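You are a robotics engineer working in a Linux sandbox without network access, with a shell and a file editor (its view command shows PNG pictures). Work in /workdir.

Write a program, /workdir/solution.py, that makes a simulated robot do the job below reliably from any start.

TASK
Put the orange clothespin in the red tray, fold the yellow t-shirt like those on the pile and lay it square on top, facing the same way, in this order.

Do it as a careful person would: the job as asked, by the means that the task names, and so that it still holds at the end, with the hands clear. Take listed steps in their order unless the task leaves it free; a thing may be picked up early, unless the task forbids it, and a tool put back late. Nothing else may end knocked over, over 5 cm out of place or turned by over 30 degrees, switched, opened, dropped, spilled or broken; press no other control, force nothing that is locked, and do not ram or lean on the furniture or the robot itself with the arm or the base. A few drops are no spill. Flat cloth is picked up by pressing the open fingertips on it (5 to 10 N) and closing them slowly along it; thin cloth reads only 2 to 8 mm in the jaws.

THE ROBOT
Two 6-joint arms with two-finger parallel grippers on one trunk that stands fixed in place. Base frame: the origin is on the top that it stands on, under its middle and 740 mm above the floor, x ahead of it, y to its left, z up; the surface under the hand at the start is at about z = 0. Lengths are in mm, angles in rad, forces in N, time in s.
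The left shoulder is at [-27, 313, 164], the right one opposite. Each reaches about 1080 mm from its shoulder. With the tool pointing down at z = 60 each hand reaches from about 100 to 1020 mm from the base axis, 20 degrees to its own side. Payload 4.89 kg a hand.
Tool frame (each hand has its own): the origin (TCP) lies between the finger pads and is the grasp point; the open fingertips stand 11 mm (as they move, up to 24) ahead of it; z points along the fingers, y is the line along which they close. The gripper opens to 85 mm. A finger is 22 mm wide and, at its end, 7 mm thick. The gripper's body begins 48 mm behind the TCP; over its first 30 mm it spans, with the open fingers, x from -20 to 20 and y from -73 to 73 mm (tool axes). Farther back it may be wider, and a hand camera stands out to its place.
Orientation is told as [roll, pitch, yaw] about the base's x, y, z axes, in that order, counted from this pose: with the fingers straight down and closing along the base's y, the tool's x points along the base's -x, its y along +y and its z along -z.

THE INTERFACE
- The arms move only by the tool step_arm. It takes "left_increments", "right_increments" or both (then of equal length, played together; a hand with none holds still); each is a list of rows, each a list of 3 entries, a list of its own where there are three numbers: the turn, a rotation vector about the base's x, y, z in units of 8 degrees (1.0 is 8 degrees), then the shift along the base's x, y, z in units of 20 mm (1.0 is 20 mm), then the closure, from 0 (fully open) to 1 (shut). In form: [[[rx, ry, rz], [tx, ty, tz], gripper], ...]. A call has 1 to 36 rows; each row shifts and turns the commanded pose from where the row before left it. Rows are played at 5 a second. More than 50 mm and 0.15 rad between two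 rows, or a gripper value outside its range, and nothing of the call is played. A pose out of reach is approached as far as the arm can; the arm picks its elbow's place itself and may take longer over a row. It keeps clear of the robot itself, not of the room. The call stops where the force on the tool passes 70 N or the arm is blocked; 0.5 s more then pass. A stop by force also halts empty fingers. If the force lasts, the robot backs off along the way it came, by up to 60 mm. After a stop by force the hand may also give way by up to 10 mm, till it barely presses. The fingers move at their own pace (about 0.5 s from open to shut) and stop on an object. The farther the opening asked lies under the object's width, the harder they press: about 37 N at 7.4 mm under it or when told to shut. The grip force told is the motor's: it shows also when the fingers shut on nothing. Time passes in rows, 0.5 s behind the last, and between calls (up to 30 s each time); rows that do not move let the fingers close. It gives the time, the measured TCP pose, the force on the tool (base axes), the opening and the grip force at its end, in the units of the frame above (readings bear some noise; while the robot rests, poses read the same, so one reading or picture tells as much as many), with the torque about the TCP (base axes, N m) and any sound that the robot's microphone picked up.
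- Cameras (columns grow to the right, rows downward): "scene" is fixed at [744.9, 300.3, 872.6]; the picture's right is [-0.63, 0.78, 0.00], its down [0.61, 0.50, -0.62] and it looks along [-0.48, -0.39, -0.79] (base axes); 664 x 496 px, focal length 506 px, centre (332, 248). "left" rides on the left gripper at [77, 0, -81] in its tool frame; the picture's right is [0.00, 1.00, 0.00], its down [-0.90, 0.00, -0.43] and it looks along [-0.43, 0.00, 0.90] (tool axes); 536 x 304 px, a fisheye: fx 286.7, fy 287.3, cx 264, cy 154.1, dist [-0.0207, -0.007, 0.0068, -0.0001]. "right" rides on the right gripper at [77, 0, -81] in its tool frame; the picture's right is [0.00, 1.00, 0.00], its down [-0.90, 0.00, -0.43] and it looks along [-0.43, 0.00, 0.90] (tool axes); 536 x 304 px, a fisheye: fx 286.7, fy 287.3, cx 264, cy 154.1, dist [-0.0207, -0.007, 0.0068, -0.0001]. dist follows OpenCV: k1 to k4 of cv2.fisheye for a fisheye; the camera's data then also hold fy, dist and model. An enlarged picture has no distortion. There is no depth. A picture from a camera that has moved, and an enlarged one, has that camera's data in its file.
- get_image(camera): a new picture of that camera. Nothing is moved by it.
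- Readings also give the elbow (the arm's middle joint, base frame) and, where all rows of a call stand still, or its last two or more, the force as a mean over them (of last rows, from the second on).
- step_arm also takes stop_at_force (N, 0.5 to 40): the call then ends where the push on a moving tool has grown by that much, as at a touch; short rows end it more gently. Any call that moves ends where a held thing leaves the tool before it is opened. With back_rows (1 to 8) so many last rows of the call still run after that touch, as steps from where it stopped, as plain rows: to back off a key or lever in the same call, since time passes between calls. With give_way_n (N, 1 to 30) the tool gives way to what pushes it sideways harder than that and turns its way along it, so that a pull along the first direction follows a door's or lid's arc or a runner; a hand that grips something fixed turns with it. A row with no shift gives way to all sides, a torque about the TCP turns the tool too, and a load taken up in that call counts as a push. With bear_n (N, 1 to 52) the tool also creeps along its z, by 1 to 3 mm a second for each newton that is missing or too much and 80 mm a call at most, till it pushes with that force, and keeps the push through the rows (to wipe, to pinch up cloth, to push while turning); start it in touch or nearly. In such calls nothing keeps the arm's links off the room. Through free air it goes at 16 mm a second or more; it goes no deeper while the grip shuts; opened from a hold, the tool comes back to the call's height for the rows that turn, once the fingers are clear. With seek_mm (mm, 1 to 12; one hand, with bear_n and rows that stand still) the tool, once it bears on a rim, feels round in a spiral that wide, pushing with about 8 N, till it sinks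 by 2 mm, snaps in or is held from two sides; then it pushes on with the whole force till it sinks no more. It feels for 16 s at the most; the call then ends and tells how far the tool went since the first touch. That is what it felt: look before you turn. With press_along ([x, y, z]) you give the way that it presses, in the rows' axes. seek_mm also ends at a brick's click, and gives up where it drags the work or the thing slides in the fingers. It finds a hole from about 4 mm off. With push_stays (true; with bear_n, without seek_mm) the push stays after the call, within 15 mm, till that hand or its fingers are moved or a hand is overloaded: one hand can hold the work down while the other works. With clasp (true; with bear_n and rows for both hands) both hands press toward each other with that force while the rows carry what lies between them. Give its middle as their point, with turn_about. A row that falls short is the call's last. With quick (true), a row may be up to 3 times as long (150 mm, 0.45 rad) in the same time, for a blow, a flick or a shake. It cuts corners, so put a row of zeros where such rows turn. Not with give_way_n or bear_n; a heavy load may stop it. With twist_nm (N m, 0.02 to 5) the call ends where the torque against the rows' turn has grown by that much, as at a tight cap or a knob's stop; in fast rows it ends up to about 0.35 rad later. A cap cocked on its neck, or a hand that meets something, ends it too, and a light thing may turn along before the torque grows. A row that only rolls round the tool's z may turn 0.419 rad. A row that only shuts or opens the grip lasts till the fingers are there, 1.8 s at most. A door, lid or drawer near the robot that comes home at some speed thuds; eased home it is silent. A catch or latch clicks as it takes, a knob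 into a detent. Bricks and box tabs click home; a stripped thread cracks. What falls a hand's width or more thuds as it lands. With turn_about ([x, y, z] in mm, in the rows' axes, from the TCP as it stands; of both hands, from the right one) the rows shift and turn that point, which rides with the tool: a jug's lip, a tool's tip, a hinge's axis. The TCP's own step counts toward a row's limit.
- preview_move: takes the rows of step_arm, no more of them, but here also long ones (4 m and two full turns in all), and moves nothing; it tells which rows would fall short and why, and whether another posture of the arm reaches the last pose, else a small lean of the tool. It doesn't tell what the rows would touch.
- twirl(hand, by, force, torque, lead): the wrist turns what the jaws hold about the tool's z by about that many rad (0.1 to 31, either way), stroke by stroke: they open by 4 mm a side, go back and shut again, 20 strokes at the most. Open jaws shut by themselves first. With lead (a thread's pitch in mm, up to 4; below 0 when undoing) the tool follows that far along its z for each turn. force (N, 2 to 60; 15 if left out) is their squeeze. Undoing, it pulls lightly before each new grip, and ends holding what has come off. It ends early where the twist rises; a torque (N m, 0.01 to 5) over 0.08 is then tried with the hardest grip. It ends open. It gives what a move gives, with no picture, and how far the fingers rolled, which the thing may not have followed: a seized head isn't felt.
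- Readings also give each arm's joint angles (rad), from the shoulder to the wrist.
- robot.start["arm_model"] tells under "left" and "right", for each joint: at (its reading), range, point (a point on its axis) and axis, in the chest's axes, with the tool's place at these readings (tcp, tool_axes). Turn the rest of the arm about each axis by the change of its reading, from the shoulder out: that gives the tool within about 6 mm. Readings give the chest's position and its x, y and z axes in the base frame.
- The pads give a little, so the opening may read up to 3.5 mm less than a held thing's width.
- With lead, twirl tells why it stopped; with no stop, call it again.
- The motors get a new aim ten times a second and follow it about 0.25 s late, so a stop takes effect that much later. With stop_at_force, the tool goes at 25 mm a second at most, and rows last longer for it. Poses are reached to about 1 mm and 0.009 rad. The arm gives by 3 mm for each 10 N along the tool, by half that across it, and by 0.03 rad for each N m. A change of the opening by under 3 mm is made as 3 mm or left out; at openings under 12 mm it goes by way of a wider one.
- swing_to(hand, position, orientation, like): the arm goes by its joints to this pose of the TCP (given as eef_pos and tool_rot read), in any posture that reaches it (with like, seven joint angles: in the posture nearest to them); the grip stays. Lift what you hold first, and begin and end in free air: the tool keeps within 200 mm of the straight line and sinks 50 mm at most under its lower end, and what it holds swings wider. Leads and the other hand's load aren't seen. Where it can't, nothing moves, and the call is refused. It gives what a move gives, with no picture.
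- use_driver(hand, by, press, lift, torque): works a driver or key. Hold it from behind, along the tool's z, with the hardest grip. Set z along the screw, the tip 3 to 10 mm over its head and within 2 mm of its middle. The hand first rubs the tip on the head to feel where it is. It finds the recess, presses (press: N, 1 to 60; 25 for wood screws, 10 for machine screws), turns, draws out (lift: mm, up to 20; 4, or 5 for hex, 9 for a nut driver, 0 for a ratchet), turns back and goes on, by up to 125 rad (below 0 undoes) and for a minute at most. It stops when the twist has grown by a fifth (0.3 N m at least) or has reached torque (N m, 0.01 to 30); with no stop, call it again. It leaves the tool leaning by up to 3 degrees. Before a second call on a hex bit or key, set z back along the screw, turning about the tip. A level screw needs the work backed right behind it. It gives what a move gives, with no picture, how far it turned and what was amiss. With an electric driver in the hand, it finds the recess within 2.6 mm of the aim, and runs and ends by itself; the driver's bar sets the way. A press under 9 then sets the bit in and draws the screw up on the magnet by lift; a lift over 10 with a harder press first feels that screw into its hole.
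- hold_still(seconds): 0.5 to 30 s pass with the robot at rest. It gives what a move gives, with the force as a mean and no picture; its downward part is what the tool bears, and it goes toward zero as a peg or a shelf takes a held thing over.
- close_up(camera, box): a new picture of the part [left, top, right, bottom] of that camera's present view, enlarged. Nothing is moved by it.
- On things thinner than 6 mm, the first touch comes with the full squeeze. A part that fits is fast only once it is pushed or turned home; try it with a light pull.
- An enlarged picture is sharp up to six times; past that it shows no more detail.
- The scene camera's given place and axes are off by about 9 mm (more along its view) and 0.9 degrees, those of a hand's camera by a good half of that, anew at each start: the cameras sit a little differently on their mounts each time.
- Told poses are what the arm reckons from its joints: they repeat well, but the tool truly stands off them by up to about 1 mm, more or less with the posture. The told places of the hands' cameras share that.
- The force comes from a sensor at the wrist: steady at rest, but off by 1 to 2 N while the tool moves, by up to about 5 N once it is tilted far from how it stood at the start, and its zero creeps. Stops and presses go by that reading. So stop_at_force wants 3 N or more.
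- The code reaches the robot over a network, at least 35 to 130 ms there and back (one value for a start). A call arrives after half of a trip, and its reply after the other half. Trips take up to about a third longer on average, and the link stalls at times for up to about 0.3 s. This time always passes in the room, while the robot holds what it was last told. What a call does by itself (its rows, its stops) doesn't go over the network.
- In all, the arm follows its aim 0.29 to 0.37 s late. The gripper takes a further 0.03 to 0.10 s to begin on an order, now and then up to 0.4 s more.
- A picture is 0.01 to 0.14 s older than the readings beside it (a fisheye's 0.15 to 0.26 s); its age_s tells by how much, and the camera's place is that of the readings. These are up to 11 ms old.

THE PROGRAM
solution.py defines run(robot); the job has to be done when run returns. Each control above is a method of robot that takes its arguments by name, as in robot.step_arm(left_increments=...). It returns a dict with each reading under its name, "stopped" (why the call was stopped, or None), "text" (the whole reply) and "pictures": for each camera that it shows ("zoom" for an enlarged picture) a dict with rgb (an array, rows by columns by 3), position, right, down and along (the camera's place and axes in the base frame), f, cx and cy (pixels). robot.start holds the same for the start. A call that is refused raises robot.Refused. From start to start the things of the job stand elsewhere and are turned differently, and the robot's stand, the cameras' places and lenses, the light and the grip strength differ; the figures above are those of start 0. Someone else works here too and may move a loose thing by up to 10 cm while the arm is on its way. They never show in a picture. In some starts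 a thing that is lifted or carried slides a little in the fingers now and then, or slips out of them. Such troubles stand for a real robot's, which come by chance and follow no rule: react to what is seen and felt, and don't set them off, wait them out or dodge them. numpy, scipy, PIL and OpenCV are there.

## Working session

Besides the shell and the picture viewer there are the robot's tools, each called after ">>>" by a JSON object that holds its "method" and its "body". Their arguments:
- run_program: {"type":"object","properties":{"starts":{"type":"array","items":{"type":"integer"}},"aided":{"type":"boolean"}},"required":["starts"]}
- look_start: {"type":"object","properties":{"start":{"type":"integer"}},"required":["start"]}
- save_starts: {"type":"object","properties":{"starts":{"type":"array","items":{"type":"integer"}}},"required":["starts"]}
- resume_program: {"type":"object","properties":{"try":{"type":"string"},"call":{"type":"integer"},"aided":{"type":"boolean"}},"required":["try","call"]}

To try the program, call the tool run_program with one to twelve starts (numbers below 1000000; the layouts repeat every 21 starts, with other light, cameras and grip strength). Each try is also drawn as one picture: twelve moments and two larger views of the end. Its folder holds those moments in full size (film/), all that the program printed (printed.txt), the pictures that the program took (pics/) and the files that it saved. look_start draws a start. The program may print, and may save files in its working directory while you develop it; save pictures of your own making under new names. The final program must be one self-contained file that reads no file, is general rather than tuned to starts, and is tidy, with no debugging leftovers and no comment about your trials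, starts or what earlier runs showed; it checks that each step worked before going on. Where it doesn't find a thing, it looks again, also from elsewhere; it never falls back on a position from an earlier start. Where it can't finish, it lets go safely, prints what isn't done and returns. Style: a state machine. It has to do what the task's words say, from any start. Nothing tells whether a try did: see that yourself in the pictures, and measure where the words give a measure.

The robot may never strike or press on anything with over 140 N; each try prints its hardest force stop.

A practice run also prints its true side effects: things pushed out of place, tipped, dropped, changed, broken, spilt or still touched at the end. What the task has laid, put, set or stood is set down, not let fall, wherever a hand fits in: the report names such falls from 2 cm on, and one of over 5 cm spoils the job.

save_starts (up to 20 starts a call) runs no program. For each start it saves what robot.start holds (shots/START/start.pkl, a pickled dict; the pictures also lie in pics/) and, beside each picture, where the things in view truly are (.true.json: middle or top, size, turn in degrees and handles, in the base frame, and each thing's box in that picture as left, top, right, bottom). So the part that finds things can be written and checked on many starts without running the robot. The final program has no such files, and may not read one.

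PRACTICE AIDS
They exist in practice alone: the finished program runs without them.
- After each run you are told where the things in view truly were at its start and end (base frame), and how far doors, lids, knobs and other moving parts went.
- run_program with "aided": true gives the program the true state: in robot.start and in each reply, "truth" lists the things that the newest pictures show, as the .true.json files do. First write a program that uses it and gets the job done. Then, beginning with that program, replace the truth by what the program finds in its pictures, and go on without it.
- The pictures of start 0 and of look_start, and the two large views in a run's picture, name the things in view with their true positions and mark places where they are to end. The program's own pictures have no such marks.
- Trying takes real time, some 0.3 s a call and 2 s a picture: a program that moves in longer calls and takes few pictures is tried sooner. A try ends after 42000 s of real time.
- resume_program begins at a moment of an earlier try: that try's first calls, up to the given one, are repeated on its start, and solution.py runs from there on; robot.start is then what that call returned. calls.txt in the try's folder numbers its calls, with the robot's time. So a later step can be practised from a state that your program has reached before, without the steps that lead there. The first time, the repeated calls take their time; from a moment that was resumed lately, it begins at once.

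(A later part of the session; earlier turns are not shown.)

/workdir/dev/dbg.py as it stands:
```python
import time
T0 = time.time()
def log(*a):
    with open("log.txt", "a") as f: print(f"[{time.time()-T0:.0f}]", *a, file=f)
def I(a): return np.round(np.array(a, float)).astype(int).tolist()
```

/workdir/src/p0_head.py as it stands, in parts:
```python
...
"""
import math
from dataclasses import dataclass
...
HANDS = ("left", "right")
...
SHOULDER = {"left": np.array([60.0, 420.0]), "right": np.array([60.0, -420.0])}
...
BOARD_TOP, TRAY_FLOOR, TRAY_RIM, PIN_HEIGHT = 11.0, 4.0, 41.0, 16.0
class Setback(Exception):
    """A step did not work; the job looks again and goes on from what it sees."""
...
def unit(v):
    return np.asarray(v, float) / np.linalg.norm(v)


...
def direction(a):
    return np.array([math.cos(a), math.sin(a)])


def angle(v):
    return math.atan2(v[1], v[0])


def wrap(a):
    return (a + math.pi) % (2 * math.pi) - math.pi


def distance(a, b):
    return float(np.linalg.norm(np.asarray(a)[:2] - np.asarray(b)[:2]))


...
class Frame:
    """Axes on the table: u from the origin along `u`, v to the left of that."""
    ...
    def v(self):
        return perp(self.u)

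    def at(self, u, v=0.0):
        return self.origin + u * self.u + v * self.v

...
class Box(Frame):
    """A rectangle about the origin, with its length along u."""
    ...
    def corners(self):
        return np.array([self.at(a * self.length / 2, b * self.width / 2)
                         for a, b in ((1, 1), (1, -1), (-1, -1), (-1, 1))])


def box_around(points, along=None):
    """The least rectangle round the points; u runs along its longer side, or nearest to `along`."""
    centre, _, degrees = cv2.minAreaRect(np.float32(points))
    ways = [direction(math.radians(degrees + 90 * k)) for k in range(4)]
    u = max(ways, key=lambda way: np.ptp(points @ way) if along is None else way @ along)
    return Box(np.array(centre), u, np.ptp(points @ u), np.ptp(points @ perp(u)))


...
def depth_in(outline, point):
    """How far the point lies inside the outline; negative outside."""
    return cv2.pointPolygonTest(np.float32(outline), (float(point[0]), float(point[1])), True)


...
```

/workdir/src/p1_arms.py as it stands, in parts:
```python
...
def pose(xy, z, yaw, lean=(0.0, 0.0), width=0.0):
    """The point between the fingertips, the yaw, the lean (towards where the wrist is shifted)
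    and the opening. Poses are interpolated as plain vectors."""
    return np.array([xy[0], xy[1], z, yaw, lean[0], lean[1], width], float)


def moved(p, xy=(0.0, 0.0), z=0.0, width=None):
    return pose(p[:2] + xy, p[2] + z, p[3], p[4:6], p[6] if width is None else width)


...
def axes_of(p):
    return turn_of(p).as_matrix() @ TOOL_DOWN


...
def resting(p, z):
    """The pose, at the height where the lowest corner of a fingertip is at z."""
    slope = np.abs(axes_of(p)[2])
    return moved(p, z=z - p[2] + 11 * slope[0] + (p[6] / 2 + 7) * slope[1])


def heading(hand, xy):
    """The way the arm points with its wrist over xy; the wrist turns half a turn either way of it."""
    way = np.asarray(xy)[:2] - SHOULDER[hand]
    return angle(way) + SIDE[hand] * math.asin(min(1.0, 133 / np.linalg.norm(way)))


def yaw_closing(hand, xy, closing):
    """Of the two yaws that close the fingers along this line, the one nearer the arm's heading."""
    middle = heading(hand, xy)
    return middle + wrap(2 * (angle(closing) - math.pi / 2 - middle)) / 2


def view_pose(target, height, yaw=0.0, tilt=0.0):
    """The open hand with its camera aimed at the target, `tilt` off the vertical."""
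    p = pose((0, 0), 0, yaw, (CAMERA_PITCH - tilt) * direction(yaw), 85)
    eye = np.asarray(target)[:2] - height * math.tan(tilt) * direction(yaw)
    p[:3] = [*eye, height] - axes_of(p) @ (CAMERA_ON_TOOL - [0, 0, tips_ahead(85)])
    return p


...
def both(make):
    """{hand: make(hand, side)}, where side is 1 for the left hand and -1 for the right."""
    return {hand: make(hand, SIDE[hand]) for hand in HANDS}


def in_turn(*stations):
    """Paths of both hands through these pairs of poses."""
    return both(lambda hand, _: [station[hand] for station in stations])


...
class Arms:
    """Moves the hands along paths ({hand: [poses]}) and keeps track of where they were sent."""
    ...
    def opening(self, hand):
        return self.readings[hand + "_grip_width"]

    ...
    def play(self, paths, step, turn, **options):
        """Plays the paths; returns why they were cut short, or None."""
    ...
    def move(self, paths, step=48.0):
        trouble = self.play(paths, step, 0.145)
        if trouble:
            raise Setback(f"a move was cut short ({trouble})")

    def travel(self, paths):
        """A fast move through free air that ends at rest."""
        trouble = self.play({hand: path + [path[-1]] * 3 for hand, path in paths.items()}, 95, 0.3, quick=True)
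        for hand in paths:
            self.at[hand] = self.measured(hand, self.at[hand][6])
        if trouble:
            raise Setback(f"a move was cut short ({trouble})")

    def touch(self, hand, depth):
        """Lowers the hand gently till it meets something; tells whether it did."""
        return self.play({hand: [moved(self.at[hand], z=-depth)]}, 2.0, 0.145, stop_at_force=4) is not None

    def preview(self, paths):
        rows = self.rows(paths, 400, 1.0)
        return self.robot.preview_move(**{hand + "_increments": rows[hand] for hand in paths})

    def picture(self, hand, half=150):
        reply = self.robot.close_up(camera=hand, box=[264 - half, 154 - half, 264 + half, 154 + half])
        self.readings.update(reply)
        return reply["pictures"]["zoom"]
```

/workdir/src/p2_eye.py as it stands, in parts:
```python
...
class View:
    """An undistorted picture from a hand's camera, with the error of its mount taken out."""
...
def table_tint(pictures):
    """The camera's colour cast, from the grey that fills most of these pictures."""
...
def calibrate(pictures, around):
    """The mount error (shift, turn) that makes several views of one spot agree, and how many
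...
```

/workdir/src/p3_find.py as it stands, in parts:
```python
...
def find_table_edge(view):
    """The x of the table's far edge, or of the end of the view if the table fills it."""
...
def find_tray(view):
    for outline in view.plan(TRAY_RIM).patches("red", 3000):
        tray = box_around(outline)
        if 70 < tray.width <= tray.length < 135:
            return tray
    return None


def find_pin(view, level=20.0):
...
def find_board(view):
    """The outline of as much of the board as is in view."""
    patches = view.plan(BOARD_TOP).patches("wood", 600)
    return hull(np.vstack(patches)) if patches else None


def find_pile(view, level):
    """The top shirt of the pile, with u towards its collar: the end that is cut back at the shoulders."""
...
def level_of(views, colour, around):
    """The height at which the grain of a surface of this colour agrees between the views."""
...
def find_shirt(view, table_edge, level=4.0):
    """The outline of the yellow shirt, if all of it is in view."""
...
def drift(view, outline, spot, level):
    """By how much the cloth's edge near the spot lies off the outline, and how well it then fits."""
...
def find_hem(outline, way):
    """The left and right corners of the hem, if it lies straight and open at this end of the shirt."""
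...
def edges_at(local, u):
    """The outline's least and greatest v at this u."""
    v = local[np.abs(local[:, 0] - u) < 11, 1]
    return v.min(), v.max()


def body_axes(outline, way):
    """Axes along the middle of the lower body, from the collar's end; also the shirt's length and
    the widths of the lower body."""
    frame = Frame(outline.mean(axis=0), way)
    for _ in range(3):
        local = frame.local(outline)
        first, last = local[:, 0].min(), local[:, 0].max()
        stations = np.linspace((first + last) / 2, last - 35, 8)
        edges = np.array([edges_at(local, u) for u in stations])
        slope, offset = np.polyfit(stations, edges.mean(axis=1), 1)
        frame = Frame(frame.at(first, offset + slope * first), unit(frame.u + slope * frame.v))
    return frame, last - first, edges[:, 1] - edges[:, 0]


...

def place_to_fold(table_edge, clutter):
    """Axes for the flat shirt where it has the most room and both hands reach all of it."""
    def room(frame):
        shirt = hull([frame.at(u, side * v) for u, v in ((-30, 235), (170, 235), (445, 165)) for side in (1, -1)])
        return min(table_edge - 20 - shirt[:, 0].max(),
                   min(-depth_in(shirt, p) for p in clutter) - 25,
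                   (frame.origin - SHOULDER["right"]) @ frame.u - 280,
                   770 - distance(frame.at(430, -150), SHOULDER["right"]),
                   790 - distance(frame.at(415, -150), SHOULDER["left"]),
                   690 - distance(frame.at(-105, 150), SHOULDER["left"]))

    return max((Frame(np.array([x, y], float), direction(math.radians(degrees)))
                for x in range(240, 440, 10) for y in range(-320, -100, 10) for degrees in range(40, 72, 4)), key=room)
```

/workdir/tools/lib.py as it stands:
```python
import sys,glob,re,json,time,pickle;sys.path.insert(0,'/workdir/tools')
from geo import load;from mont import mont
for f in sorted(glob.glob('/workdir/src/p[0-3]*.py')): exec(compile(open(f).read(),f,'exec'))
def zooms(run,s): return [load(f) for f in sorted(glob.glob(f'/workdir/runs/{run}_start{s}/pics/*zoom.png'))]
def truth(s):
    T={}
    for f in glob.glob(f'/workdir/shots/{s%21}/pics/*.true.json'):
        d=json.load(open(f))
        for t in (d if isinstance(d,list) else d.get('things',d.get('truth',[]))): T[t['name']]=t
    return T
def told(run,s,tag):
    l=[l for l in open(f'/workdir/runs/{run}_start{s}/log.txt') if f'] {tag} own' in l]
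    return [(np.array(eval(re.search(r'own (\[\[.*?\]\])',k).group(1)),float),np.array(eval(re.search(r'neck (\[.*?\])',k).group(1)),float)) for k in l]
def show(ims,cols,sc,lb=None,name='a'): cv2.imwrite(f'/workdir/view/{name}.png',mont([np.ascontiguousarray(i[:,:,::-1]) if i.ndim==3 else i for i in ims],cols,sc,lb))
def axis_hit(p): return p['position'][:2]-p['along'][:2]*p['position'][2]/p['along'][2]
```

```bash
cd /workdir; python3 - <<'E'
p='/workdir/src/p3_find.py'; s=open(p).read()
a=s.index("def body_axes"); b=s.index("def place_to_fold")
s=s[:a]+'''def flat_axes(outline, way):
    """Axes from the collar's end to the hem and the length between them, if the body lies flat."""
    hem = find_hem(outline, way)
    if hem is None:
        return None
    middle = (hem["left"] + hem["right"]) / 2
    frame = Frame(middle, way)
    for _ in range(3):
        local = frame.local(outline)
        top = local[:, 0].min()
        origin = frame.at(top, np.mean(edges_at(local, top)))
        frame = Frame(origin, unit(middle - origin))
    length, local = distance(frame.origin, middle), frame.local(outline)
    edges = np.array([edges_at(local, u) for u in np.linspace(0.5, 0.9, 6) * length])
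    collar = np.ptp(edges_at(local, 0))
    return (frame, length) if 400 < length < 470 and np.abs(np.abs(edges) - 160).max() < 32 and collar < 170 else None


def lies_face_up(view, frame):
    """Whether the deep neckline of the shirt's front shows."""
    plan = view.plan(4, frame.at(45), 80, 0.5)
    local = frame.local(plan.grid)
    light = np.log(plan.rgb.sum(axis=2, dtype=np.float32) + 10)
    seams = cv2.GaussianBlur(light, (0, 0), 7) - cv2.GaussianBlur(light, (0, 0), 1.5)
    middle = np.abs(local[..., 1]) < 16
    return max(seams[middle & (np.abs(local[..., 0] - u) < 1)].mean() for u in range(42, 76)) > 0.028


def folded_box(outline, way):
    """The rectangle of a folded shirt, set by the middle of its sides and ends rather than by bulges."""
    frame = box_around(outline, way)
    stations = np.linspace(-0.3, 0.3, 7) * frame.length
    local = frame.local(outline)
    edges = np.array([edges_at(local, u) for u in stations])
    slope, offset = np.polyfit(stations, edges.mean(axis=1), 1)
    frame = Frame(frame.at(0, offset), unit(frame.u + slope * frame.v))
    ends = frame.local(outline)[:, 0]
    return Box(frame.at((ends.min() + ends.max()) / 2), frame.u, np.ptp(ends), float(np.mean(edges[:, 1] - edges[:, 0])))


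'''+s[b:]
open(p,'w').write(s)
p='/workdir/src/p1_arms.py'; s=open(p).read()
a=s.index("    def preview(self"); b=s.index("    def picture")
s=s[:a]+'''    def first_in_reach(self, choices):
        """The first of these paths that the arms can follow."""
        for paths in choices:
            rows = self.rows(paths, 120, 0.45)
            reply = self.robot.preview_move(**{hand + "_increments": rows[hand] for hand in paths})
            if "fall short" not in reply["text"]:
                return paths
        raise Setback("no posture reaches there")

'''+s[b:]
s=s.replace('''def heading(hand, xy):''','''def backed(p, way):
    """The pose drawn back along the fingers."""
    back = -way * axes_of(p)[:, 2]
    return moved(p, back[:2], back[2])


def heading(hand, xy):''')
open(p,'w').write(s)
E
cat > src/p4_job.py <<'E'
# ---------------------------------------------------------------- the job

OUTLOOKS = {
    "left": [view_pose(spot, 520) for spot in ((280, 220), (450, 150), (450, 380), (330, 20))],
    "right": [view_pose(spot, 560) for spot in ((520, -420), (500, -150), (330, -450), (450, 0))],
}
CALIBRATION_VIEWS = ((450, 0.0, 0.0), (340, 1.45, 0.44), (320, -0.25, 0.1), (340, -1.6, 0.44))
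PILE_APPROACH = view_pose((230, 200), 470, -2.3)
PILE_VIEWS = [view_pose(spot, 470, -math.pi) for spot in ((60, 200), (0, 170), (150, 170))]
REST = {"left": pose((480, 380), 300, 0, width=85), "right": pose((500, -430), 330, 0, width=85)}
RETREAT = {"place_pin": "pick_pin", "check_pin": "pick_pin"}


class Job:
    """The state machine. Each state looks, checks what the last one left, acts and names the next."""

    def __init__(self, robot):
        self.arms = Arms(robot)
        self.mount = both(lambda *_: np.zeros(6))
        self.grey = both(lambda *_: np.zeros(2))
        self.left_to_do = ["put the clothespin in the tray", "fold the t-shirt", "lay it square on the pile"]
        self.table_edge = self.board = self.tray = self.pin = self.pile = self.pile_level = None
        self.shirt_at = self.hem_way = self.body = self.length = None

    def run(self):
        state, visits = "look_around", Counter()
        while state != "done" and visits[state] < 7 and sum(visits.values()) < 40:
            visits[state] += 1
            try:
                state = getattr(self, state)()
            except (Setback, self.arms.robot.Refused) as trouble:
                print(f"{state}: {trouble}")
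                self.let_go()
                state = RETREAT.get(state, state)
        self.withdraw()
        print("Not done: " + ", ".join(self.left_to_do) if self.left_to_do else "Done.")

    # ------------------------------------------------------------ shared moves

    def view(self, hand):
        return View(self.arms.picture(hand), self.mount[hand], self.grey[hand])

    def search(self, hand, name, find, poses):
        """Looks from one pose after another till `find` finds the thing; gives it and the view."""
        for p in poses:
            with suppress(Setback):
                self.arms.travel({hand: [p]})
            view = self.view(hand)
            thing = find(view)
            if thing is not None:
                return thing, view
        raise Setback(f"the {name} is not in sight")

    def survey(self, height, yaw, level=4.0):
        """The shirt's outline from above, with the left hand out of the way."""
        arms, overhead = self.arms, view_pose(self.shirt_at, height, yaw, 0.12)
        risen = both(lambda hand, _: moved(arms.at[hand], z=max(1.0, 140 - arms.at[hand][2])))
        with suppress(Setback):
            arms.travel(in_turn(risen, {"left": REST["left"], "right": overhead}))
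        outline, view = self.search("right", "t-shirt", lambda view: find_shirt(view, self.table_edge, level),
                                    [overhead] + OUTLOOKS["right"])
        self.shirt_at = box_around(outline).origin
        return outline, view

    def pinch(self, grips, outline, level=4.0, follow=True):
        """Pinches the cloth along these paths, after a close look at each spot."""
        arms = self.arms
        arms.travel({hand: [backed(path[0], 110)] for hand, path in grips.items()})
        aimed = {}
        for hand, path in grips.items():
            shift, fit = drift(self.view(hand), outline, path[0][:2], level)
            log("drift", hand, I(path[0][:2]), shift, round(fit, 2))
            if fit < 0.6 or np.abs(shift).max() > 18:
                raise Setback("the t-shirt is not where it was")
            aimed[hand] = [moved(p, shift * follow) for p in path]
        count = max(map(len, aimed.values())) + 1
        arms.move({hand: [moved(path[0], z=z) for z in (42, 14, 5, 0)] + (path + [path[-1]] * count)[:count]
                   for hand, path in aimed.items()}, 42)
        self.check_hold(grips)

    def check_hold(self, hands):
        log("hold", [(h, self.arms.opening(h), I(self.arms.readings[h + "_wrist_force"])) for h in hands])
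        for hand in hands:
            if self.arms.opening(hand) < 0.8:
                raise Setback(f"the {hand} hand holds no cloth")

    def release(self, hands, away, width=28):
        """Opens the jaws and draws them off the cloth's edge along `away`."""
        steps = ((0.25, 2, width - 2), (0.28, 3, width), (0.8, 18, width), (1.1, 50, width))
        self.arms.move({hand: [moved(self.arms.at[hand], share * away, z, opening) for share, z, opening in steps]
                        for hand in hands}, 40)

    def let_go(self):
        """Sets down whatever the hands hold, opens them and lifts them clear."""
        arms = self.arms
        with suppress(Setback):
            shut = [hand for hand in HANDS if arms.at[hand][6] < 5]
            if shut:
                arms.play({hand: [moved(arms.at[hand], z=min(0.0, 70 - arms.at[hand][2]))] for hand in shut}, 40, 0.145)
                for hand in shut:
                    if arms.opening(hand) > 0.8 and arms.at[hand][2] > 12:
                        arms.touch(hand, arms.at[hand][2] - 10)
                arms.move({hand: [moved(arms.at[hand], z=2, width=30), moved(arms.at[hand], z=4, width=32)]
                           for hand in shut})
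            arms.travel(both(lambda hand, _: [moved(arms.at[hand], z=max(0.0, 150 - arms.at[hand][2]))]))

    def withdraw(self):
        with suppress(Setback, self.arms.robot.Refused):
            self.arms.travel(in_turn(REST))

    # ------------------------------------------------------------ getting to know the table

    def look_around(self):
        arms = self.arms
        arms.travel(both(lambda hand, _: [moved(arms.at[hand], z=60), OUTLOOKS[hand][0]]))
        first = both(lambda hand, _: arms.picture(hand))
        self.grey = both(lambda hand, _: table_tint([first[hand]]))
        self.table_edge = find_table_edge(View(first["right"]))
        self.tray, _ = self.search("left", "tray", find_tray, OUTLOOKS["left"])
        heap, _ = self.search("right", "t-shirt", lambda view: find_shirt(view, self.table_edge), OUTLOOKS["right"])
        self.shirt_at = box_around(heap).origin
        spots = both(lambda hand, _: np.maximum({"left": self.tray.origin, "right": self.shirt_at}[hand], (290, -600)))
        pictures = both(lambda *_: [])
        for station in CALIBRATION_VIEWS:
            with suppress(Setback):
                arms.travel(both(lambda hand, _: [view_pose(spots[hand], *station)]))
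            for hand in HANDS:
                pictures[hand].append(arms.picture(hand))
        for hand in HANDS:
            self.grey[hand] = table_tint(pictures[hand])
            self.mount[hand], support = calibrate(pictures[hand], spots[hand])
            log("mount", hand, self.mount[hand].round(4).tolist(), support, self.grey[hand].round(2))
            if support < 40:
                raise Setback(f"the {hand} camera's views do not agree")
        self.table_edge = find_table_edge(View(first["right"], self.mount["right"]))
        arms.travel({"left": [PILE_APPROACH], "right": [REST["right"]]})
        rough, view = self.search("left", "pile", lambda view: find_pile(view, 50), PILE_VIEWS)
        views = [view] + [View(p, self.mount["left"], self.grey["left"]) for p in pictures["left"]]
        self.pile_level = level_of(views, "blue", rough.origin)
        self.pile = find_pile(view, self.pile_level) or rough
        log("edge", self.table_edge, "pile", self.pile_level, I(self.pile.origin), round(math.degrees(angle(self.pile.u)), 1), I([self.pile.length, self.pile.width]))
        arms.travel({"left": [PILE_APPROACH]})
        return "pick_pin"

    # ------------------------------------------------------------ the clothespin

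    def look_at_tray(self):
        overhead = view_pose(np.maximum(self.tray.origin, (280, -100)), 420)
        self.tray, view = self.search("left", "tray", find_tray, [overhead] + OUTLOOKS["left"])
        board = find_board(view)
        self.board = self.pile.corners() if board is None else board
        return view

    def over_board(self, points):
        return any(depth_in(self.board, point) > -2 for point in points)

    def pin_grip(self, pin):
        """A pose that straddles the pin at table height, leaning off the arm's base as far as needed."""
        outward = unit(pin.origin - SHOULDER["left"])
        yaw = yaw_closing("left", pin.origin, pin.v)
        other = yaw - math.copysign(math.pi, yaw - heading("left", pin.origin))
        leans = [(0, 0), 0.25 * np.sign(outward @ pin.u) * pin.u, 0.25 * outward, 0.4 * outward, 0.55 * outward]
        grips = [resting(pose(pin.origin, 0, y, lean, 30), 2) for lean in leans for y in (yaw, other)]
        return self.arms.first_in_reach({"left": [backed(grip, 170), backed(grip, 85), grip]} for grip in grips)["left"]

    def pick_pin(self):
        arms = self.arms
        pin = find_pin(self.look_at_tray()) or self.search("left", "clothespin", find_pin, OUTLOOKS["left"])[0]
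        for attempt in range(4):
            high, hover, grip = self.pin_grip(pin)
            arms.travel({"left": [hover] if attempt else [high, hover]})
            level = PIN_HEIGHT + BOARD_TOP * np.mean([self.over_board([pin.at(u)]) for u in (-30, 0, 30)])
            aim, pin = pin, find_pin(self.view("left"), level - 3)
            if pin is None:
                raise Setback("the clothespin is not where it was")
            log("pin", I(pin.origin), round(math.degrees(angle(pin.u))), I([pin.length, pin.width]), "lean", grip[3:6].round(2), level)
            if distance(pin.origin, aim.origin) < 8 and abs(pin.u @ aim.v) < 0.1:
                break
        fingers = {side: [pin.at(u, side * v) for u in (-11, 11) for v in (7, 22)] for side in (1, -1)}
        on_board = [side for side in (1, -1) if self.over_board(fingers[side])]
        grip = resting(moved(grip, pin.origin - grip[:2]), BOARD_TOP + 1.5 if on_board else 2.0)
        arms.move({"left": [moved(grip, z=55), moved(grip, z=30)]}, 30)
        if arms.touch("left", 30):
            arms.move({"left": [moved(arms.at["left"], z=2)]})
            if arms.at["left"][2] > grip[2] + 12:
                raise Setback("the fingers met something above the clothespin")
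        arms.move({"left": [moved(arms.at["left"], width=w) for w in (20, 10, 0, 0)]})
        log("gripped", arms.opening("left"), I(arms.at["left"][:3]), on_board, I(arms.readings["left_wrist_force"]))
        if len(on_board) == 1 and all(depth_in(self.board, pin.at(u)) < 2 for u in (-33, 0, 33)):
            clear = moved(arms.at["left"], -25 * on_board[0] * pin.v, 1)
            arms.move({"left": [clear, moved(clear, width=28), moved(clear, width=30), moved(clear, z=60, width=30)]}, 20)
            return "pick_pin"
        arms.move({"left": [moved(arms.at["left"], z=TRAY_RIM + 22 - arms.at["left"][2])]}, 20)
        if arms.opening("left") < 5:
            raise Setback("the clothespin is not in the hand")
        self.pin = pin
        return "place_pin"

    def pin_over_tray(self, held):
        """The pose that holds the pin along a diagonal of the tray, over its middle."""
        def along(way):
            turn = wrap(angle(way) - angle(self.pin.u))
            spun = Frame(np.zeros(2), direction(-turn))
            middle = self.tray.origin - spun.local(self.pin.origin - held[:2])
            return pose(middle, held[2], held[3] + turn, spun.local(held[4:6]))

        choices = [along(a * self.tray.u + b * self.tray.v) for a in (1, -1) for b in (0.85, -0.85)]
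        choices.sort(key=lambda p: abs(p[3] - held[3]))
        return self.arms.first_in_reach({"left": [p, moved(p, z=-45)]} for p in choices)["left"][0]

    def place_pin(self):
        arms = self.arms
        for _ in range(4):
            held = arms.at["left"]
            goal = self.pin_over_tray(held)
            spun = Frame(np.zeros(2), direction(held[3] - goal[3]))
            self.pin.origin, self.pin.u = goal[:2] + spun.local(self.pin.origin - held[:2]), spun.local(self.pin.u)
            arms.move({"left": [goal] * 3}, 30)
            view = self.view("left")
            if arms.opening("left") < 5:
                raise Setback("the clothespin slipped out")
            pin, tray = find_pin(view, goal[2] + 10), find_tray(view)
            log("over tray", I(goal[:3]), pin and (I(pin.origin), I([pin.length, pin.width])), tray and (I(tray.origin), I([tray.length, tray.width])), I(self.tray.origin), arms.opening("left"))
            if pin is not None:
                self.pin.origin = pin.origin
            if tray is None:
                higher = [pose(goal[:2] + 40 * direction(goal[3]), 200, goal[3], 0.3 * direction(goal[3]))]
                tray, _ = self.search("left", "tray", find_tray, higher + [moved(p, width=0) for p in OUTLOOKS["left"]])
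                arms.move({"left": [goal]})
            self.tray = tray
            if distance(self.pin.origin, tray.origin) < 6:
                break
        floor = TRAY_FLOOR + BOARD_TOP * self.over_board([self.tray.origin])
        arms.move({"left": [resting(arms.at["left"], floor + 28)]}, 20)
        arms.touch("left", 24)
        log("set down", I(arms.at["left"][:3]), I(arms.readings["left_wrist_force"]))
        down = arms.at["left"]
        arms.move({"left": [moved(down, width=20), moved(down, width=26), moved(down, width=26), moved(down, z=70, width=26)]}, 25)
        return "check_pin"

    def check_pin(self):
        pin = find_pin(self.look_at_tray())
        if pin is None or min(depth_in(self.tray.corners(), pin.at(u)) for u in (-30, 30)) < 2:
            raise Setback("the clothespin is not in the tray")
        self.left_to_do.pop(0)
        return "done"


def run(robot):
    Job(robot).run()
E
sed -i 's/^import math$/import math\nfrom collections import Counter\nfrom contextlib import suppress/' src/p0_head.py
cat > tools/build.sh <<'E'
#!/bin/bash
cd /workdir; cat src/p0*.py dev/dbg.py src/p[1-9]*.py "$@" > solution.py; python3 -c "exec(open('solution.py').read())"
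E
chmod +x tools/build.sh; tools/build.sh
```

```text
(no output)
```

>>> {"method": "run_program", "body": {"starts": [0,4,6,9,13,14]}}

```text
start 0: the program ran to its end; ended at 68 s after 50 calls; force stops 0; side effects: none; picture: runs/015_start0/film.png
truly, at the start (base frame, mm): orange clothespin middle [370.0, 253.0, 8.0], turned 159.0 degrees; red tray inside top [288.0, 155.0, 15.0], turned -90.0 degrees; yellow t-shirt middle [425.0, -478.0, 28.0], its own corners (two of the hem, then the upper outer ends) [[374.0, -437.0, 2.0], [365.0, -528.0, 2.0], [383.0, -566.0, 1.0], [416.0, -385.0, 1.0]], the middle of its top edge [508.0, -536.0, 2.0], 20% lying open; red tray middle [288.0, 155.0, 26.0], turned -90.0 degrees
truly, at the end (base frame, mm): orange clothespin middle [288.0, 154.0, 23.0], turned 139.0 degrees; red tray inside top [288.0, 155.0, 15.0], turned -90.0 degrees; yellow t-shirt middle [425.0, -478.0, 28.0], its own corners (two of the hem, then the upper outer ends) [[374.0, -437.0, 2.0], [365.0, -528.0, 2.0], [383.0, -566.0, 1.0], [416.0, -385.0, 1.0]], the middle of its top edge [508.0, -536.0, 2.0], 20% lying open; empty can middle [565.0, 670.0, 161.0], turned 10.0 degrees; new apple sauce jar middle [480.0, 680.0, 157.0], turned -10.0 degrees; new plum jam jar middle [380.0, 680.0, 157.0], turned -10.0 degrees; empty can middle [640.0, 670.0, 161.0], turned -30.0 degrees; red tray middle [288.0, 155.0, 26.0], turned -90.0 degrees; empty can middle [640.0, 755.0, 161.0], turned 50.0 degrees
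Not done: fold the t-shirt, lay it square on the pile

start 4: the program ran to its end; ended at 55 s after 47 calls; force stops 0; side effects: none; picture: runs/015_start4/film.png
truly, at the start (base frame, mm): orange clothespin middle [188.0, 341.0, 8.0], turned 80.0 degrees; red tray inside top [218.0, 191.0, 15.0], turned 100.0 degrees; yellow t-shirt middle [334.0, -436.0, 28.0], its own corners (two of the hem, then the upper outer ends) [[274.0, -409.0, 2.0], [289.0, -500.0, 2.0], [315.0, -531.0, 1.0], [303.0, -348.0, 1.0]], the middle of its top edge [429.0, -472.0, 2.0], 21% lying open; canning lid middle [380.0, 680.0, 211.0], turned -10.0 degrees; empty can middle [465.0, 670.0, 161.0], turned 10.0 degrees; empty can middle [540.0, 670.0, 161.0], turned -30.0 degrees; canning lid middle [280.0, 680.0, 211.0], turned -10.0 degrees; new apple sauce jar middle [380.0, 680.0, 157.0], turned -10.0 degrees; new plum jam jar middle [280.0, 680.0, 157.0], turned -10.0 degrees; empty can middle [540.0, 755.0, 161.0], turned 50.0 degrees
truly, at the end (base frame, mm): orange clothespin middle [218.0, 193.0, 23.0], turned 49.0 degrees; red tray inside top [218.0, 191.0, 15.0], turned 100.0 degrees; yellow t-shirt middle [334.0, -436.0, 28.0], its own corners (two of the hem, then the upper outer ends) [[274.0, -409.0, 2.0], [289.0, -500.0, 2.0], [315.0, -531.0, 1.0], [303.0, -348.0, 1.0]], the middle of its top edge [429.0, -472.0, 2.0], 21% lying open; empty can middle [465.0, 670.0, 161.0], turned 10.0 degrees; canning lid middle [380.0, 680.0, 211.0], turned -10.0 degrees; empty can middle [540.0, 670.0, 161.0], turned -30.0 degrees; new apple sauce jar middle [380.0, 680.0, 157.0], turned -10.0 degrees; canning lid middle [280.0, 680.0, 211.0],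 turned -10.0 degrees; new plum jam jar middle [280.0, 680.0, 157.0], turned -10.0 degrees; empty can middle [540.0, 755.0, 161.0], turned 50.0 degrees; red tray middle [218.0, 191.0, 26.0], turned 100.0 degrees
Not done: fold the t-shirt, lay it square on the pile

start 6: the program ran to its end; ended at 52 s after 47 calls; force stops 0; side effects: none; picture: runs/015_start6/film.png
truly, at the start (base frame, mm): orange clothespin middle [181.0, 339.0, 17.0], turned -129.0 degrees; red tray inside top [198.0, 221.0, 15.0], turned 27.0 degrees; yellow t-shirt middle [284.0, -415.0, 28.0], its own corners (two of the hem, then the upper outer ends) [[221.0, -398.0, 2.0], [251.0, -485.0, 2.0], [281.0, -512.0, 1.0], [239.0, -333.0, 1.0]], the middle of its top edge [384.0, -434.0, 2.0], 20% lying open
truly, at the end (base frame, mm): orange clothespin middle [202.0, 222.0, 23.0], turned -103.0 degrees; red tray inside top [198.0, 221.0, 15.0], turned 27.0 degrees; yellow t-shirt middle [284.0, -415.0, 28.0], its own corners (two of the hem, then the upper outer ends) [[221.0, -398.0, 2.0], [251.0, -485.0, 2.0], [281.0, -512.0, 1.0], [239.0, -333.0, 1.0]], the middle of its top edge [384.0, -434.0, 2.0], 20% lying open; red tray middle [198.0, 221.0, 26.0], turned 27.0 degrees
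Not done: fold the t-shirt, lay it square on the pile

start 9: the program ran to its end; ended at 69 s after 54 calls; force stops 0; side effects: none; picture: runs/015_start9/film.png
truly, at the start (base frame, mm): orange clothespin middle [353.0, 222.0, 8.0], turned -176.0 degrees; red tray inside top [282.0, 125.0, 15.0], turned -93.0 degrees; yellow t-shirt middle [496.0, -509.0, 28.0], its own corners (two of the hem, then the upper outer ends) [[431.0, -500.0, 2.0], [471.0, -583.0, 2.0], [505.0, -605.0, 1.0], [441.0, -433.0, 1.0]], the middle of its top edge [597.0, -516.0, 2.0], 20% lying open; red tray middle [282.0, 125.0, 26.0], turned -93.0 degrees
truly, at the end (base frame, mm): orange clothespin middle [285.0, 120.0, 23.0], turned -142.0 degrees; red tray inside top [282.0, 125.0, 15.0], turned -93.0 degrees; yellow t-shirt middle [496.0, -509.0, 28.0], its own corners (two of the hem, then the upper outer ends) [[431.0, -500.0, 2.0], [471.0, -583.0, 2.0], [505.0, -605.0, 1.0], [441.0, -433.0, 1.0]], the middle of its top edge [597.0, -516.0, 2.0], 20% lying open; empty can middle [640.0, 670.0, 161.0], turned -30.0 degrees; red tray middle [282.0, 125.0, 26.0], turned -93.0 degrees
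Not done: fold the t-shirt, lay it square on the pile

start 13: the program ran to its end; ended at 55 s after 41 calls; force stops 0; side effects: none; picture: runs/015_start13/film.png
truly, at the start (base frame, mm): orange clothespin middle [257.0, 260.0, 19.0], turned 172.0 degrees; red tray inside top [368.0, 240.0, 11.0], turned 62.0 degrees; yellow t-shirt middle [474.0, -429.0, 28.0], its own corners (two of the hem, then the upper outer ends) [[413.0, -406.0, 2.0], [434.0, -495.0, 2.0], [462.0, -525.0, 1.0], [438.0, -343.0, 1.0]], the middle of its top edge [572.0, -458.0, 2.0], 20% lying open; red tray middle [369.0, 240.0, 22.0], turned 62.0 degrees
truly, at the end (base frame, mm): orange clothespin middle [379.0, 253.0, 18.0], turned -157.0 degrees; red tray inside top [370.0, 248.0, 11.0], turned 77.0 degrees; yellow t-shirt middle [474.0, -429.0, 28.0], its own corners (two of the hem, then the upper outer ends) [[413.0, -406.0, 2.0], [434.0, -495.0, 2.0], [462.0, -525.0, 1.0], [438.0, -343.0, 1.0]], the middle of its top edge [572.0, -458.0, 2.0], 20% lying open; empty can middle [565.0, 670.0, 161.0], turned 10.0 degrees; red tray middle [371.0, 248.0, 22.0], turned 77.0 degrees; empty can middle [640.0, 670.0, 161.0], turned -30.0 degrees; empty can middle [640.0, 755.0, 161.0], turned 50.0 degrees
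Not done: fold the t-shirt, lay it square on the pile

start 14: the program ran to its end; ended at 69 s after 50 calls; force stops 0; side effects: none; picture: runs/015_start14/film.png
truly, at the start (base frame, mm): orange clothespin middle [317.0, 343.0, 7.0], turned -173.0 degrees; red tray inside top [315.0, 192.0, 15.0], turned 2.0 degrees; yellow t-shirt middle [438.0, -468.0, 28.0], its own corners (two of the hem, then the upper outer ends) [[374.0, -454.0, 2.0], [408.0, -540.0, 2.0], [440.0, -565.0, 1.0], [389.0, -389.0, 1.0]], the middle of its top edge [539.0, -483.0, 2.0], 20% lying open; canning lid middle [480.0, 680.0, 211.0], turned -10.0 degrees; canning lid middle [380.0, 680.0, 211.0], turned -10.0 degrees; new apple sauce jar middle [480.0, 680.0, 157.0], turned -10.0 degrees; new plum jam jar middle [380.0, 680.0, 157.0], turned -10.0 degrees; empty can middle [565.0, 670.0, 161.0], turned 10.0 degrees; empty can middle [640.0, 670.0, 161.0], turned -30.0 degrees; empty can middle [640.0, 755.0, 161.0], turned 50.0 degrees; jar sealer middle [165.0, 780.0, 230.0], turned 0.0 degrees; red tray middle [315.0, 192.0, 26.0], turned 2.0 degrees
truly, at the end (base frame, mm): orange clothespin middle [315.0, 194.0, 22.0], turned -135.0 degrees; red tray inside top [315.0, 192.0, 15.0], turned 2.0 degrees; yellow t-shirt middle [438.0, -468.0, 28.0], its own corners (two of the hem, then the upper outer ends) [[374.0, -454.0, 2.0], [408.0, -540.0, 2.0], [440.0, -565.0, 1.0], [389.0, -389.0, 1.0]], the middle of its top edge [539.0, -483.0, 2.0], 20% lying open; canning lid middle [480.0, 680.0, 211.0], turned -10.0 degrees; canning lid middle [380.0, 680.0, 211.0], turned -10.0 degrees; empty can middle [565.0, 670.0, 161.0], turned 10.0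 degrees; new apple sauce jar middle [480.0, 680.0, 157.0], turned -10.0 degrees; new plum jam jar middle [380.0, 680.0, 157.0], turned -10.0 degrees; empty can middle [640.0, 670.0, 161.0], turned -30.0 degrees; red tray middle [315.0, 192.0, 26.0], turned 2.0 degrees; empty can middle [640.0, 755.0, 161.0], turned 50.0 degrees
Not done: fold the t-shirt, lay it square on the pile
```

```bash
cd /workdir; for s in 0 4 6 9 13 14; do echo == $s; cut -c1-170 runs/015_start$s/log.txt; done; rm -f view/a.png; python3 - <<'E'
exec(open('/workdir/tools/lib.py').read())
ims=[];lb=[]
for s in (9,13,6):
    z=zooms('015',s)
    for k in range(-5,0): ims.append(z[k]['rgb']);lb.append(f'{s} {k}')
show(ims,5,.55,lb)
E
```

```text
== 0
[24] mount left [-2.7302, 0.4997, -0.6443, -0.0011, -0.0102, -0.0073] 291 [0.03 0.05]
[27] mount right [4.8905, -1.9784, 4.4488, 0.0032, -0.0024, -0.0018] 1342 [-0.01  0.02]
[35] edge 787.2124374962692 pile 41.0 [103, 204] 1.2 [216, 178]
[46] pin [372, 254] 68 [72, 17] lean [1.17 0.   0.  ] 16.0
[52] gripped 14.4 [372, 254, 12] [1] [0, 0, 0]
[61] pin [391, 248] 68 [71, 15] lean [1.18 0.   0.  ] 16.0
[69] gripped 14.4 [391, 248, 2] [] [0, 0, 0]
[75] over tray [289, 155, 63] ([287, 153], [76, 16]) ([287, 154], [97, 86]) [289, 155] 14.4
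[82] set down [289, 155, 19] [0, 0, 0]
== 4
[27] mount left [1.7278, -1.3859, -0.2088, -0.0086, -0.0035, 0.0091] 145 [-0.02  0.01]
[29] mount right [0.2809, 3.4253, 5.9218, -0.0044, -0.0015, 0.0023] 846 [0.   0.03]
[39] edge 687.6562544231497 pile 41.0 [3, 205] 1.5 [219, 181]
[49] pin [188, 344] -11 [72, 16] lean [-0.2   0.34 -0.21] 16.0
[56] gripped 14.1 [188, 344, 9] [] [-1, 0, 0]
[62] over tray [217, 193, 63] ([216, 194], [72, 18]) ([217, 193], [100, 90]) [217, 193] 14.1
[68] set down [217, 193, 24] [-1, 0, 1]
== 6
[27] mount left [-5.3414, -0.4161, 2.6736, -0.0052, -0.0006, 0.0038] 227 [-0.03  0.05]
[30] mount right [4.7153, -2.0897, 6.9142, -0.0132, -0.0016, 0.0057] 509 [0.   0.05]
[39] edge 637.815967789644 pile 39.0 [-5, 191] 10.0 [218, 180]
[49] pin [182, 340] -36 [71, 19] lean [-0.63  0.33 -0.22] 19.666666666666668
[57] gripped 14.9 [182, 340, 17] [-1] [0, -1, 0]
[63] over tray [199, 222, 63] ([196, 224], [69, 15]) ([196, 222], [96, 87]) [199, 222] 14.9
[69] set down [200, 223, 26] [1, -1, 0]
== 9
[24] mount left [-3.543, -1.7639, 0.1816, 0.0005, 0.0054, -0.0063] 395 [-0.05  0.01]
[28] mount right [-1.6687, 1.4376, 3.4331, 0.0013, -0.0082, -0.0021] 564 [-0.03  0.03]
[36] edge 787.6504125901926 pile 43.0 [100, 180] -0.0 [218, 177]
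[46] pin [351, 226] -87 [65, 14] lean [-1.51  0.    0.  ] 16.0
[52] gripped 14.4 [351, 226, 12] [-1] [0, 0, 0]
[61] pin [369, 229] -88 [59, 13] lean [-1.49  0.    0.  ] 16.0
[63] pin [369, 228] -88 [61, 13] lean [-1.53  0.    0.  ] 16.0
[72] gripped 14.4 [369, 229, 7] [] [0, 0, 0]
[78] over tray [281, 125, 63] None ([280, 126], [98, 88]) [281, 124] 14.4
[85] set down [282, 124, 22] [0, 0, 0]
== 13
[27] mount left [-4.1602, -4.0689, -3.8846, -0.0024, -0.0014, 0.002] 339 [-0.02 -0.01]
[30] mount right [2.3176, -5.2656, -8.3166, 0.0015, -0.0044, 0.0046] 1067 [-0.02 -0.01]
[39] edge 787.4994907616949 pile 41.0 [96, 200] 2.3 [218, 179]
[50] pin [257, 259] 82 [74, 16] lean [1.43 0.   0.  ] 27.0
[59] gripped 14.8 [257, 259, 12] [1, -1] [0, 0, 1]
[65] over tray [369, 239, 63] None ([367, 236], [94, 89]) [369, 239] 14.8
[74] set down [370, 239, 12] [-1, 0, 0]
== 14
[28] mount left [1.9684, -3.2462, 6.2755, -0.005, 0.0046, -0.0066] 299 [-0.01  0.05]
[30] mount right [2.5305, 0.6007, -0.2786, 0.0076, -0.0085, 0.0086] 550 [0.06 0.09]
[39] edge 789.8293341788564 pile 43.0 [100, 224] -1.1 [217, 178]
[48] pin [316, 342] 8 [74, 16] lean [0.17 0.   0.  ] 16.0
[55] gripped 16.0 [316, 342, 12] [-1] [0, 0, 0]
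[65] pin [313, 359] 11 [74, 16] lean [0.22 0.   0.  ] 16.0
[73] gripped 16.0 [313, 359, 2] [] [0, 0, 0]
[81] over tray [315, 192, 63] ([315, 190], [77, 19]) ([314, 190], [99, 88]) [315, 192] 16.0
[87] set down [315, 192, 19] [0, 0, 0]
```

View /workdir/view/a.png

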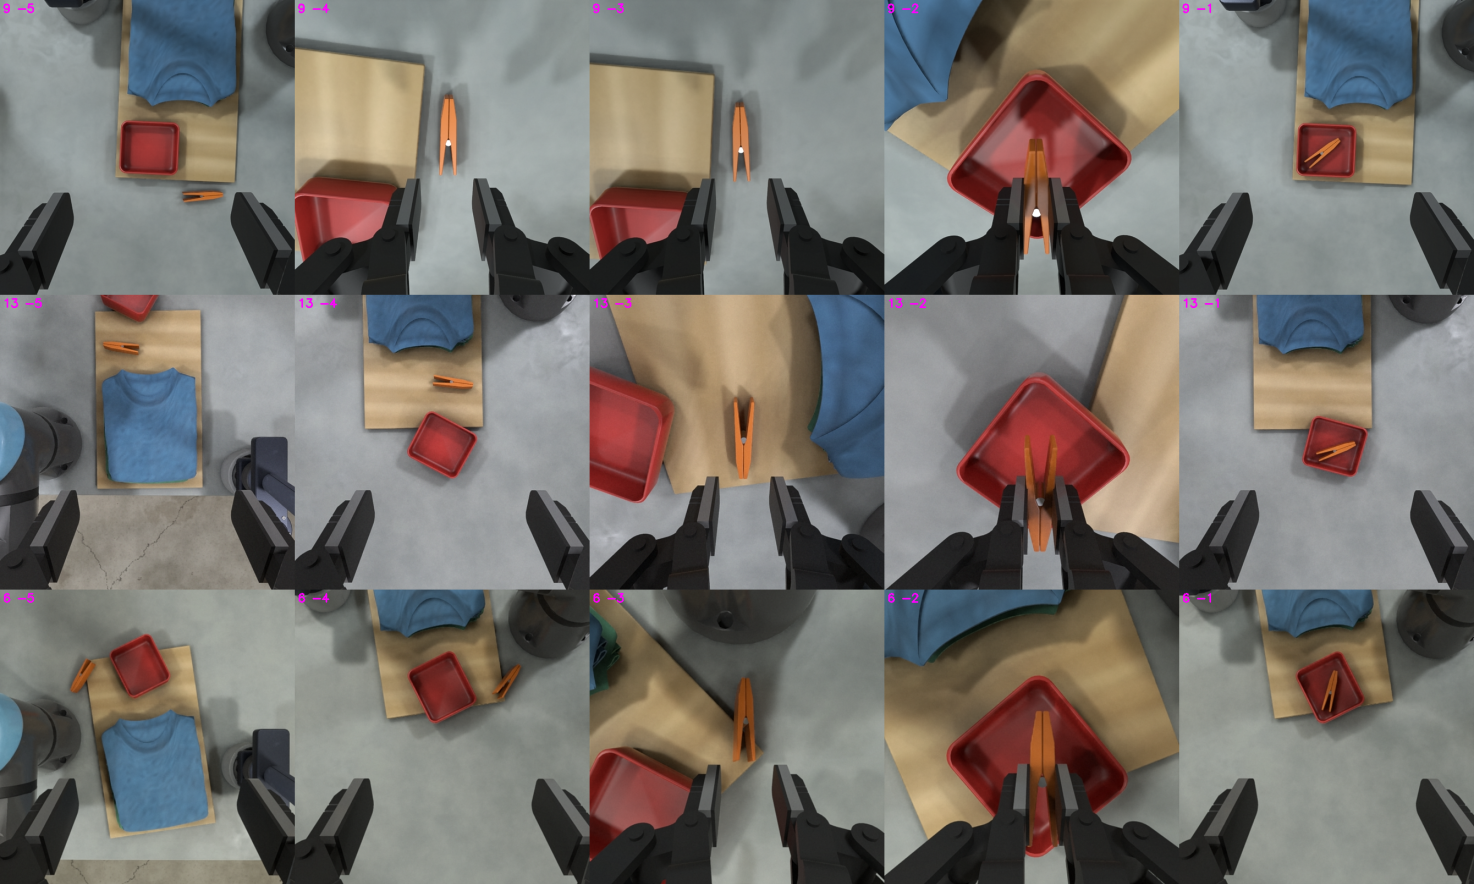

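```bash
cd /workdir
rm -f view/a.png; python3 - <<'E'
exec(open('/workdir/tools/lib.py').read())
ims=[];lb=[]
for s,k in ((9,-4),(9,-2),(13,-2),(6,-2),(9,-1),(0,-1)):
    z=zooms('015',s); g=table_tint(z[4:12:2]); v=View(z[k],grey=g); lv={-4:13,-2:73,-1:28}[k]
    c=axis_hit(z[k]) if k!=-2 else None
    p=v.plan(lv,None,None,0.6) if k==-2 else v.plan(lv,c,90,.6)
    t=p.tint; im=p.rgb.copy()
    A=cv2.resize(im,(260,260)); 
    m=np.zeros_like(im); m[...,0]=255*((t[...,0]>.33)&(t[...,1]>.22)); m[...,1]=255*((t[...,0]>.36)&(t[...,1]>.28)); m[...,2]=255*((t[...,0]>.42)&(t[...,1]>.36))
    m[~p.seen]=0; ims.append(np.vstack([A,cv2.resize(m,(260,260))]));lb.append(s)
show(ims,6,1,lb)
E
```

```text
(no output)
```

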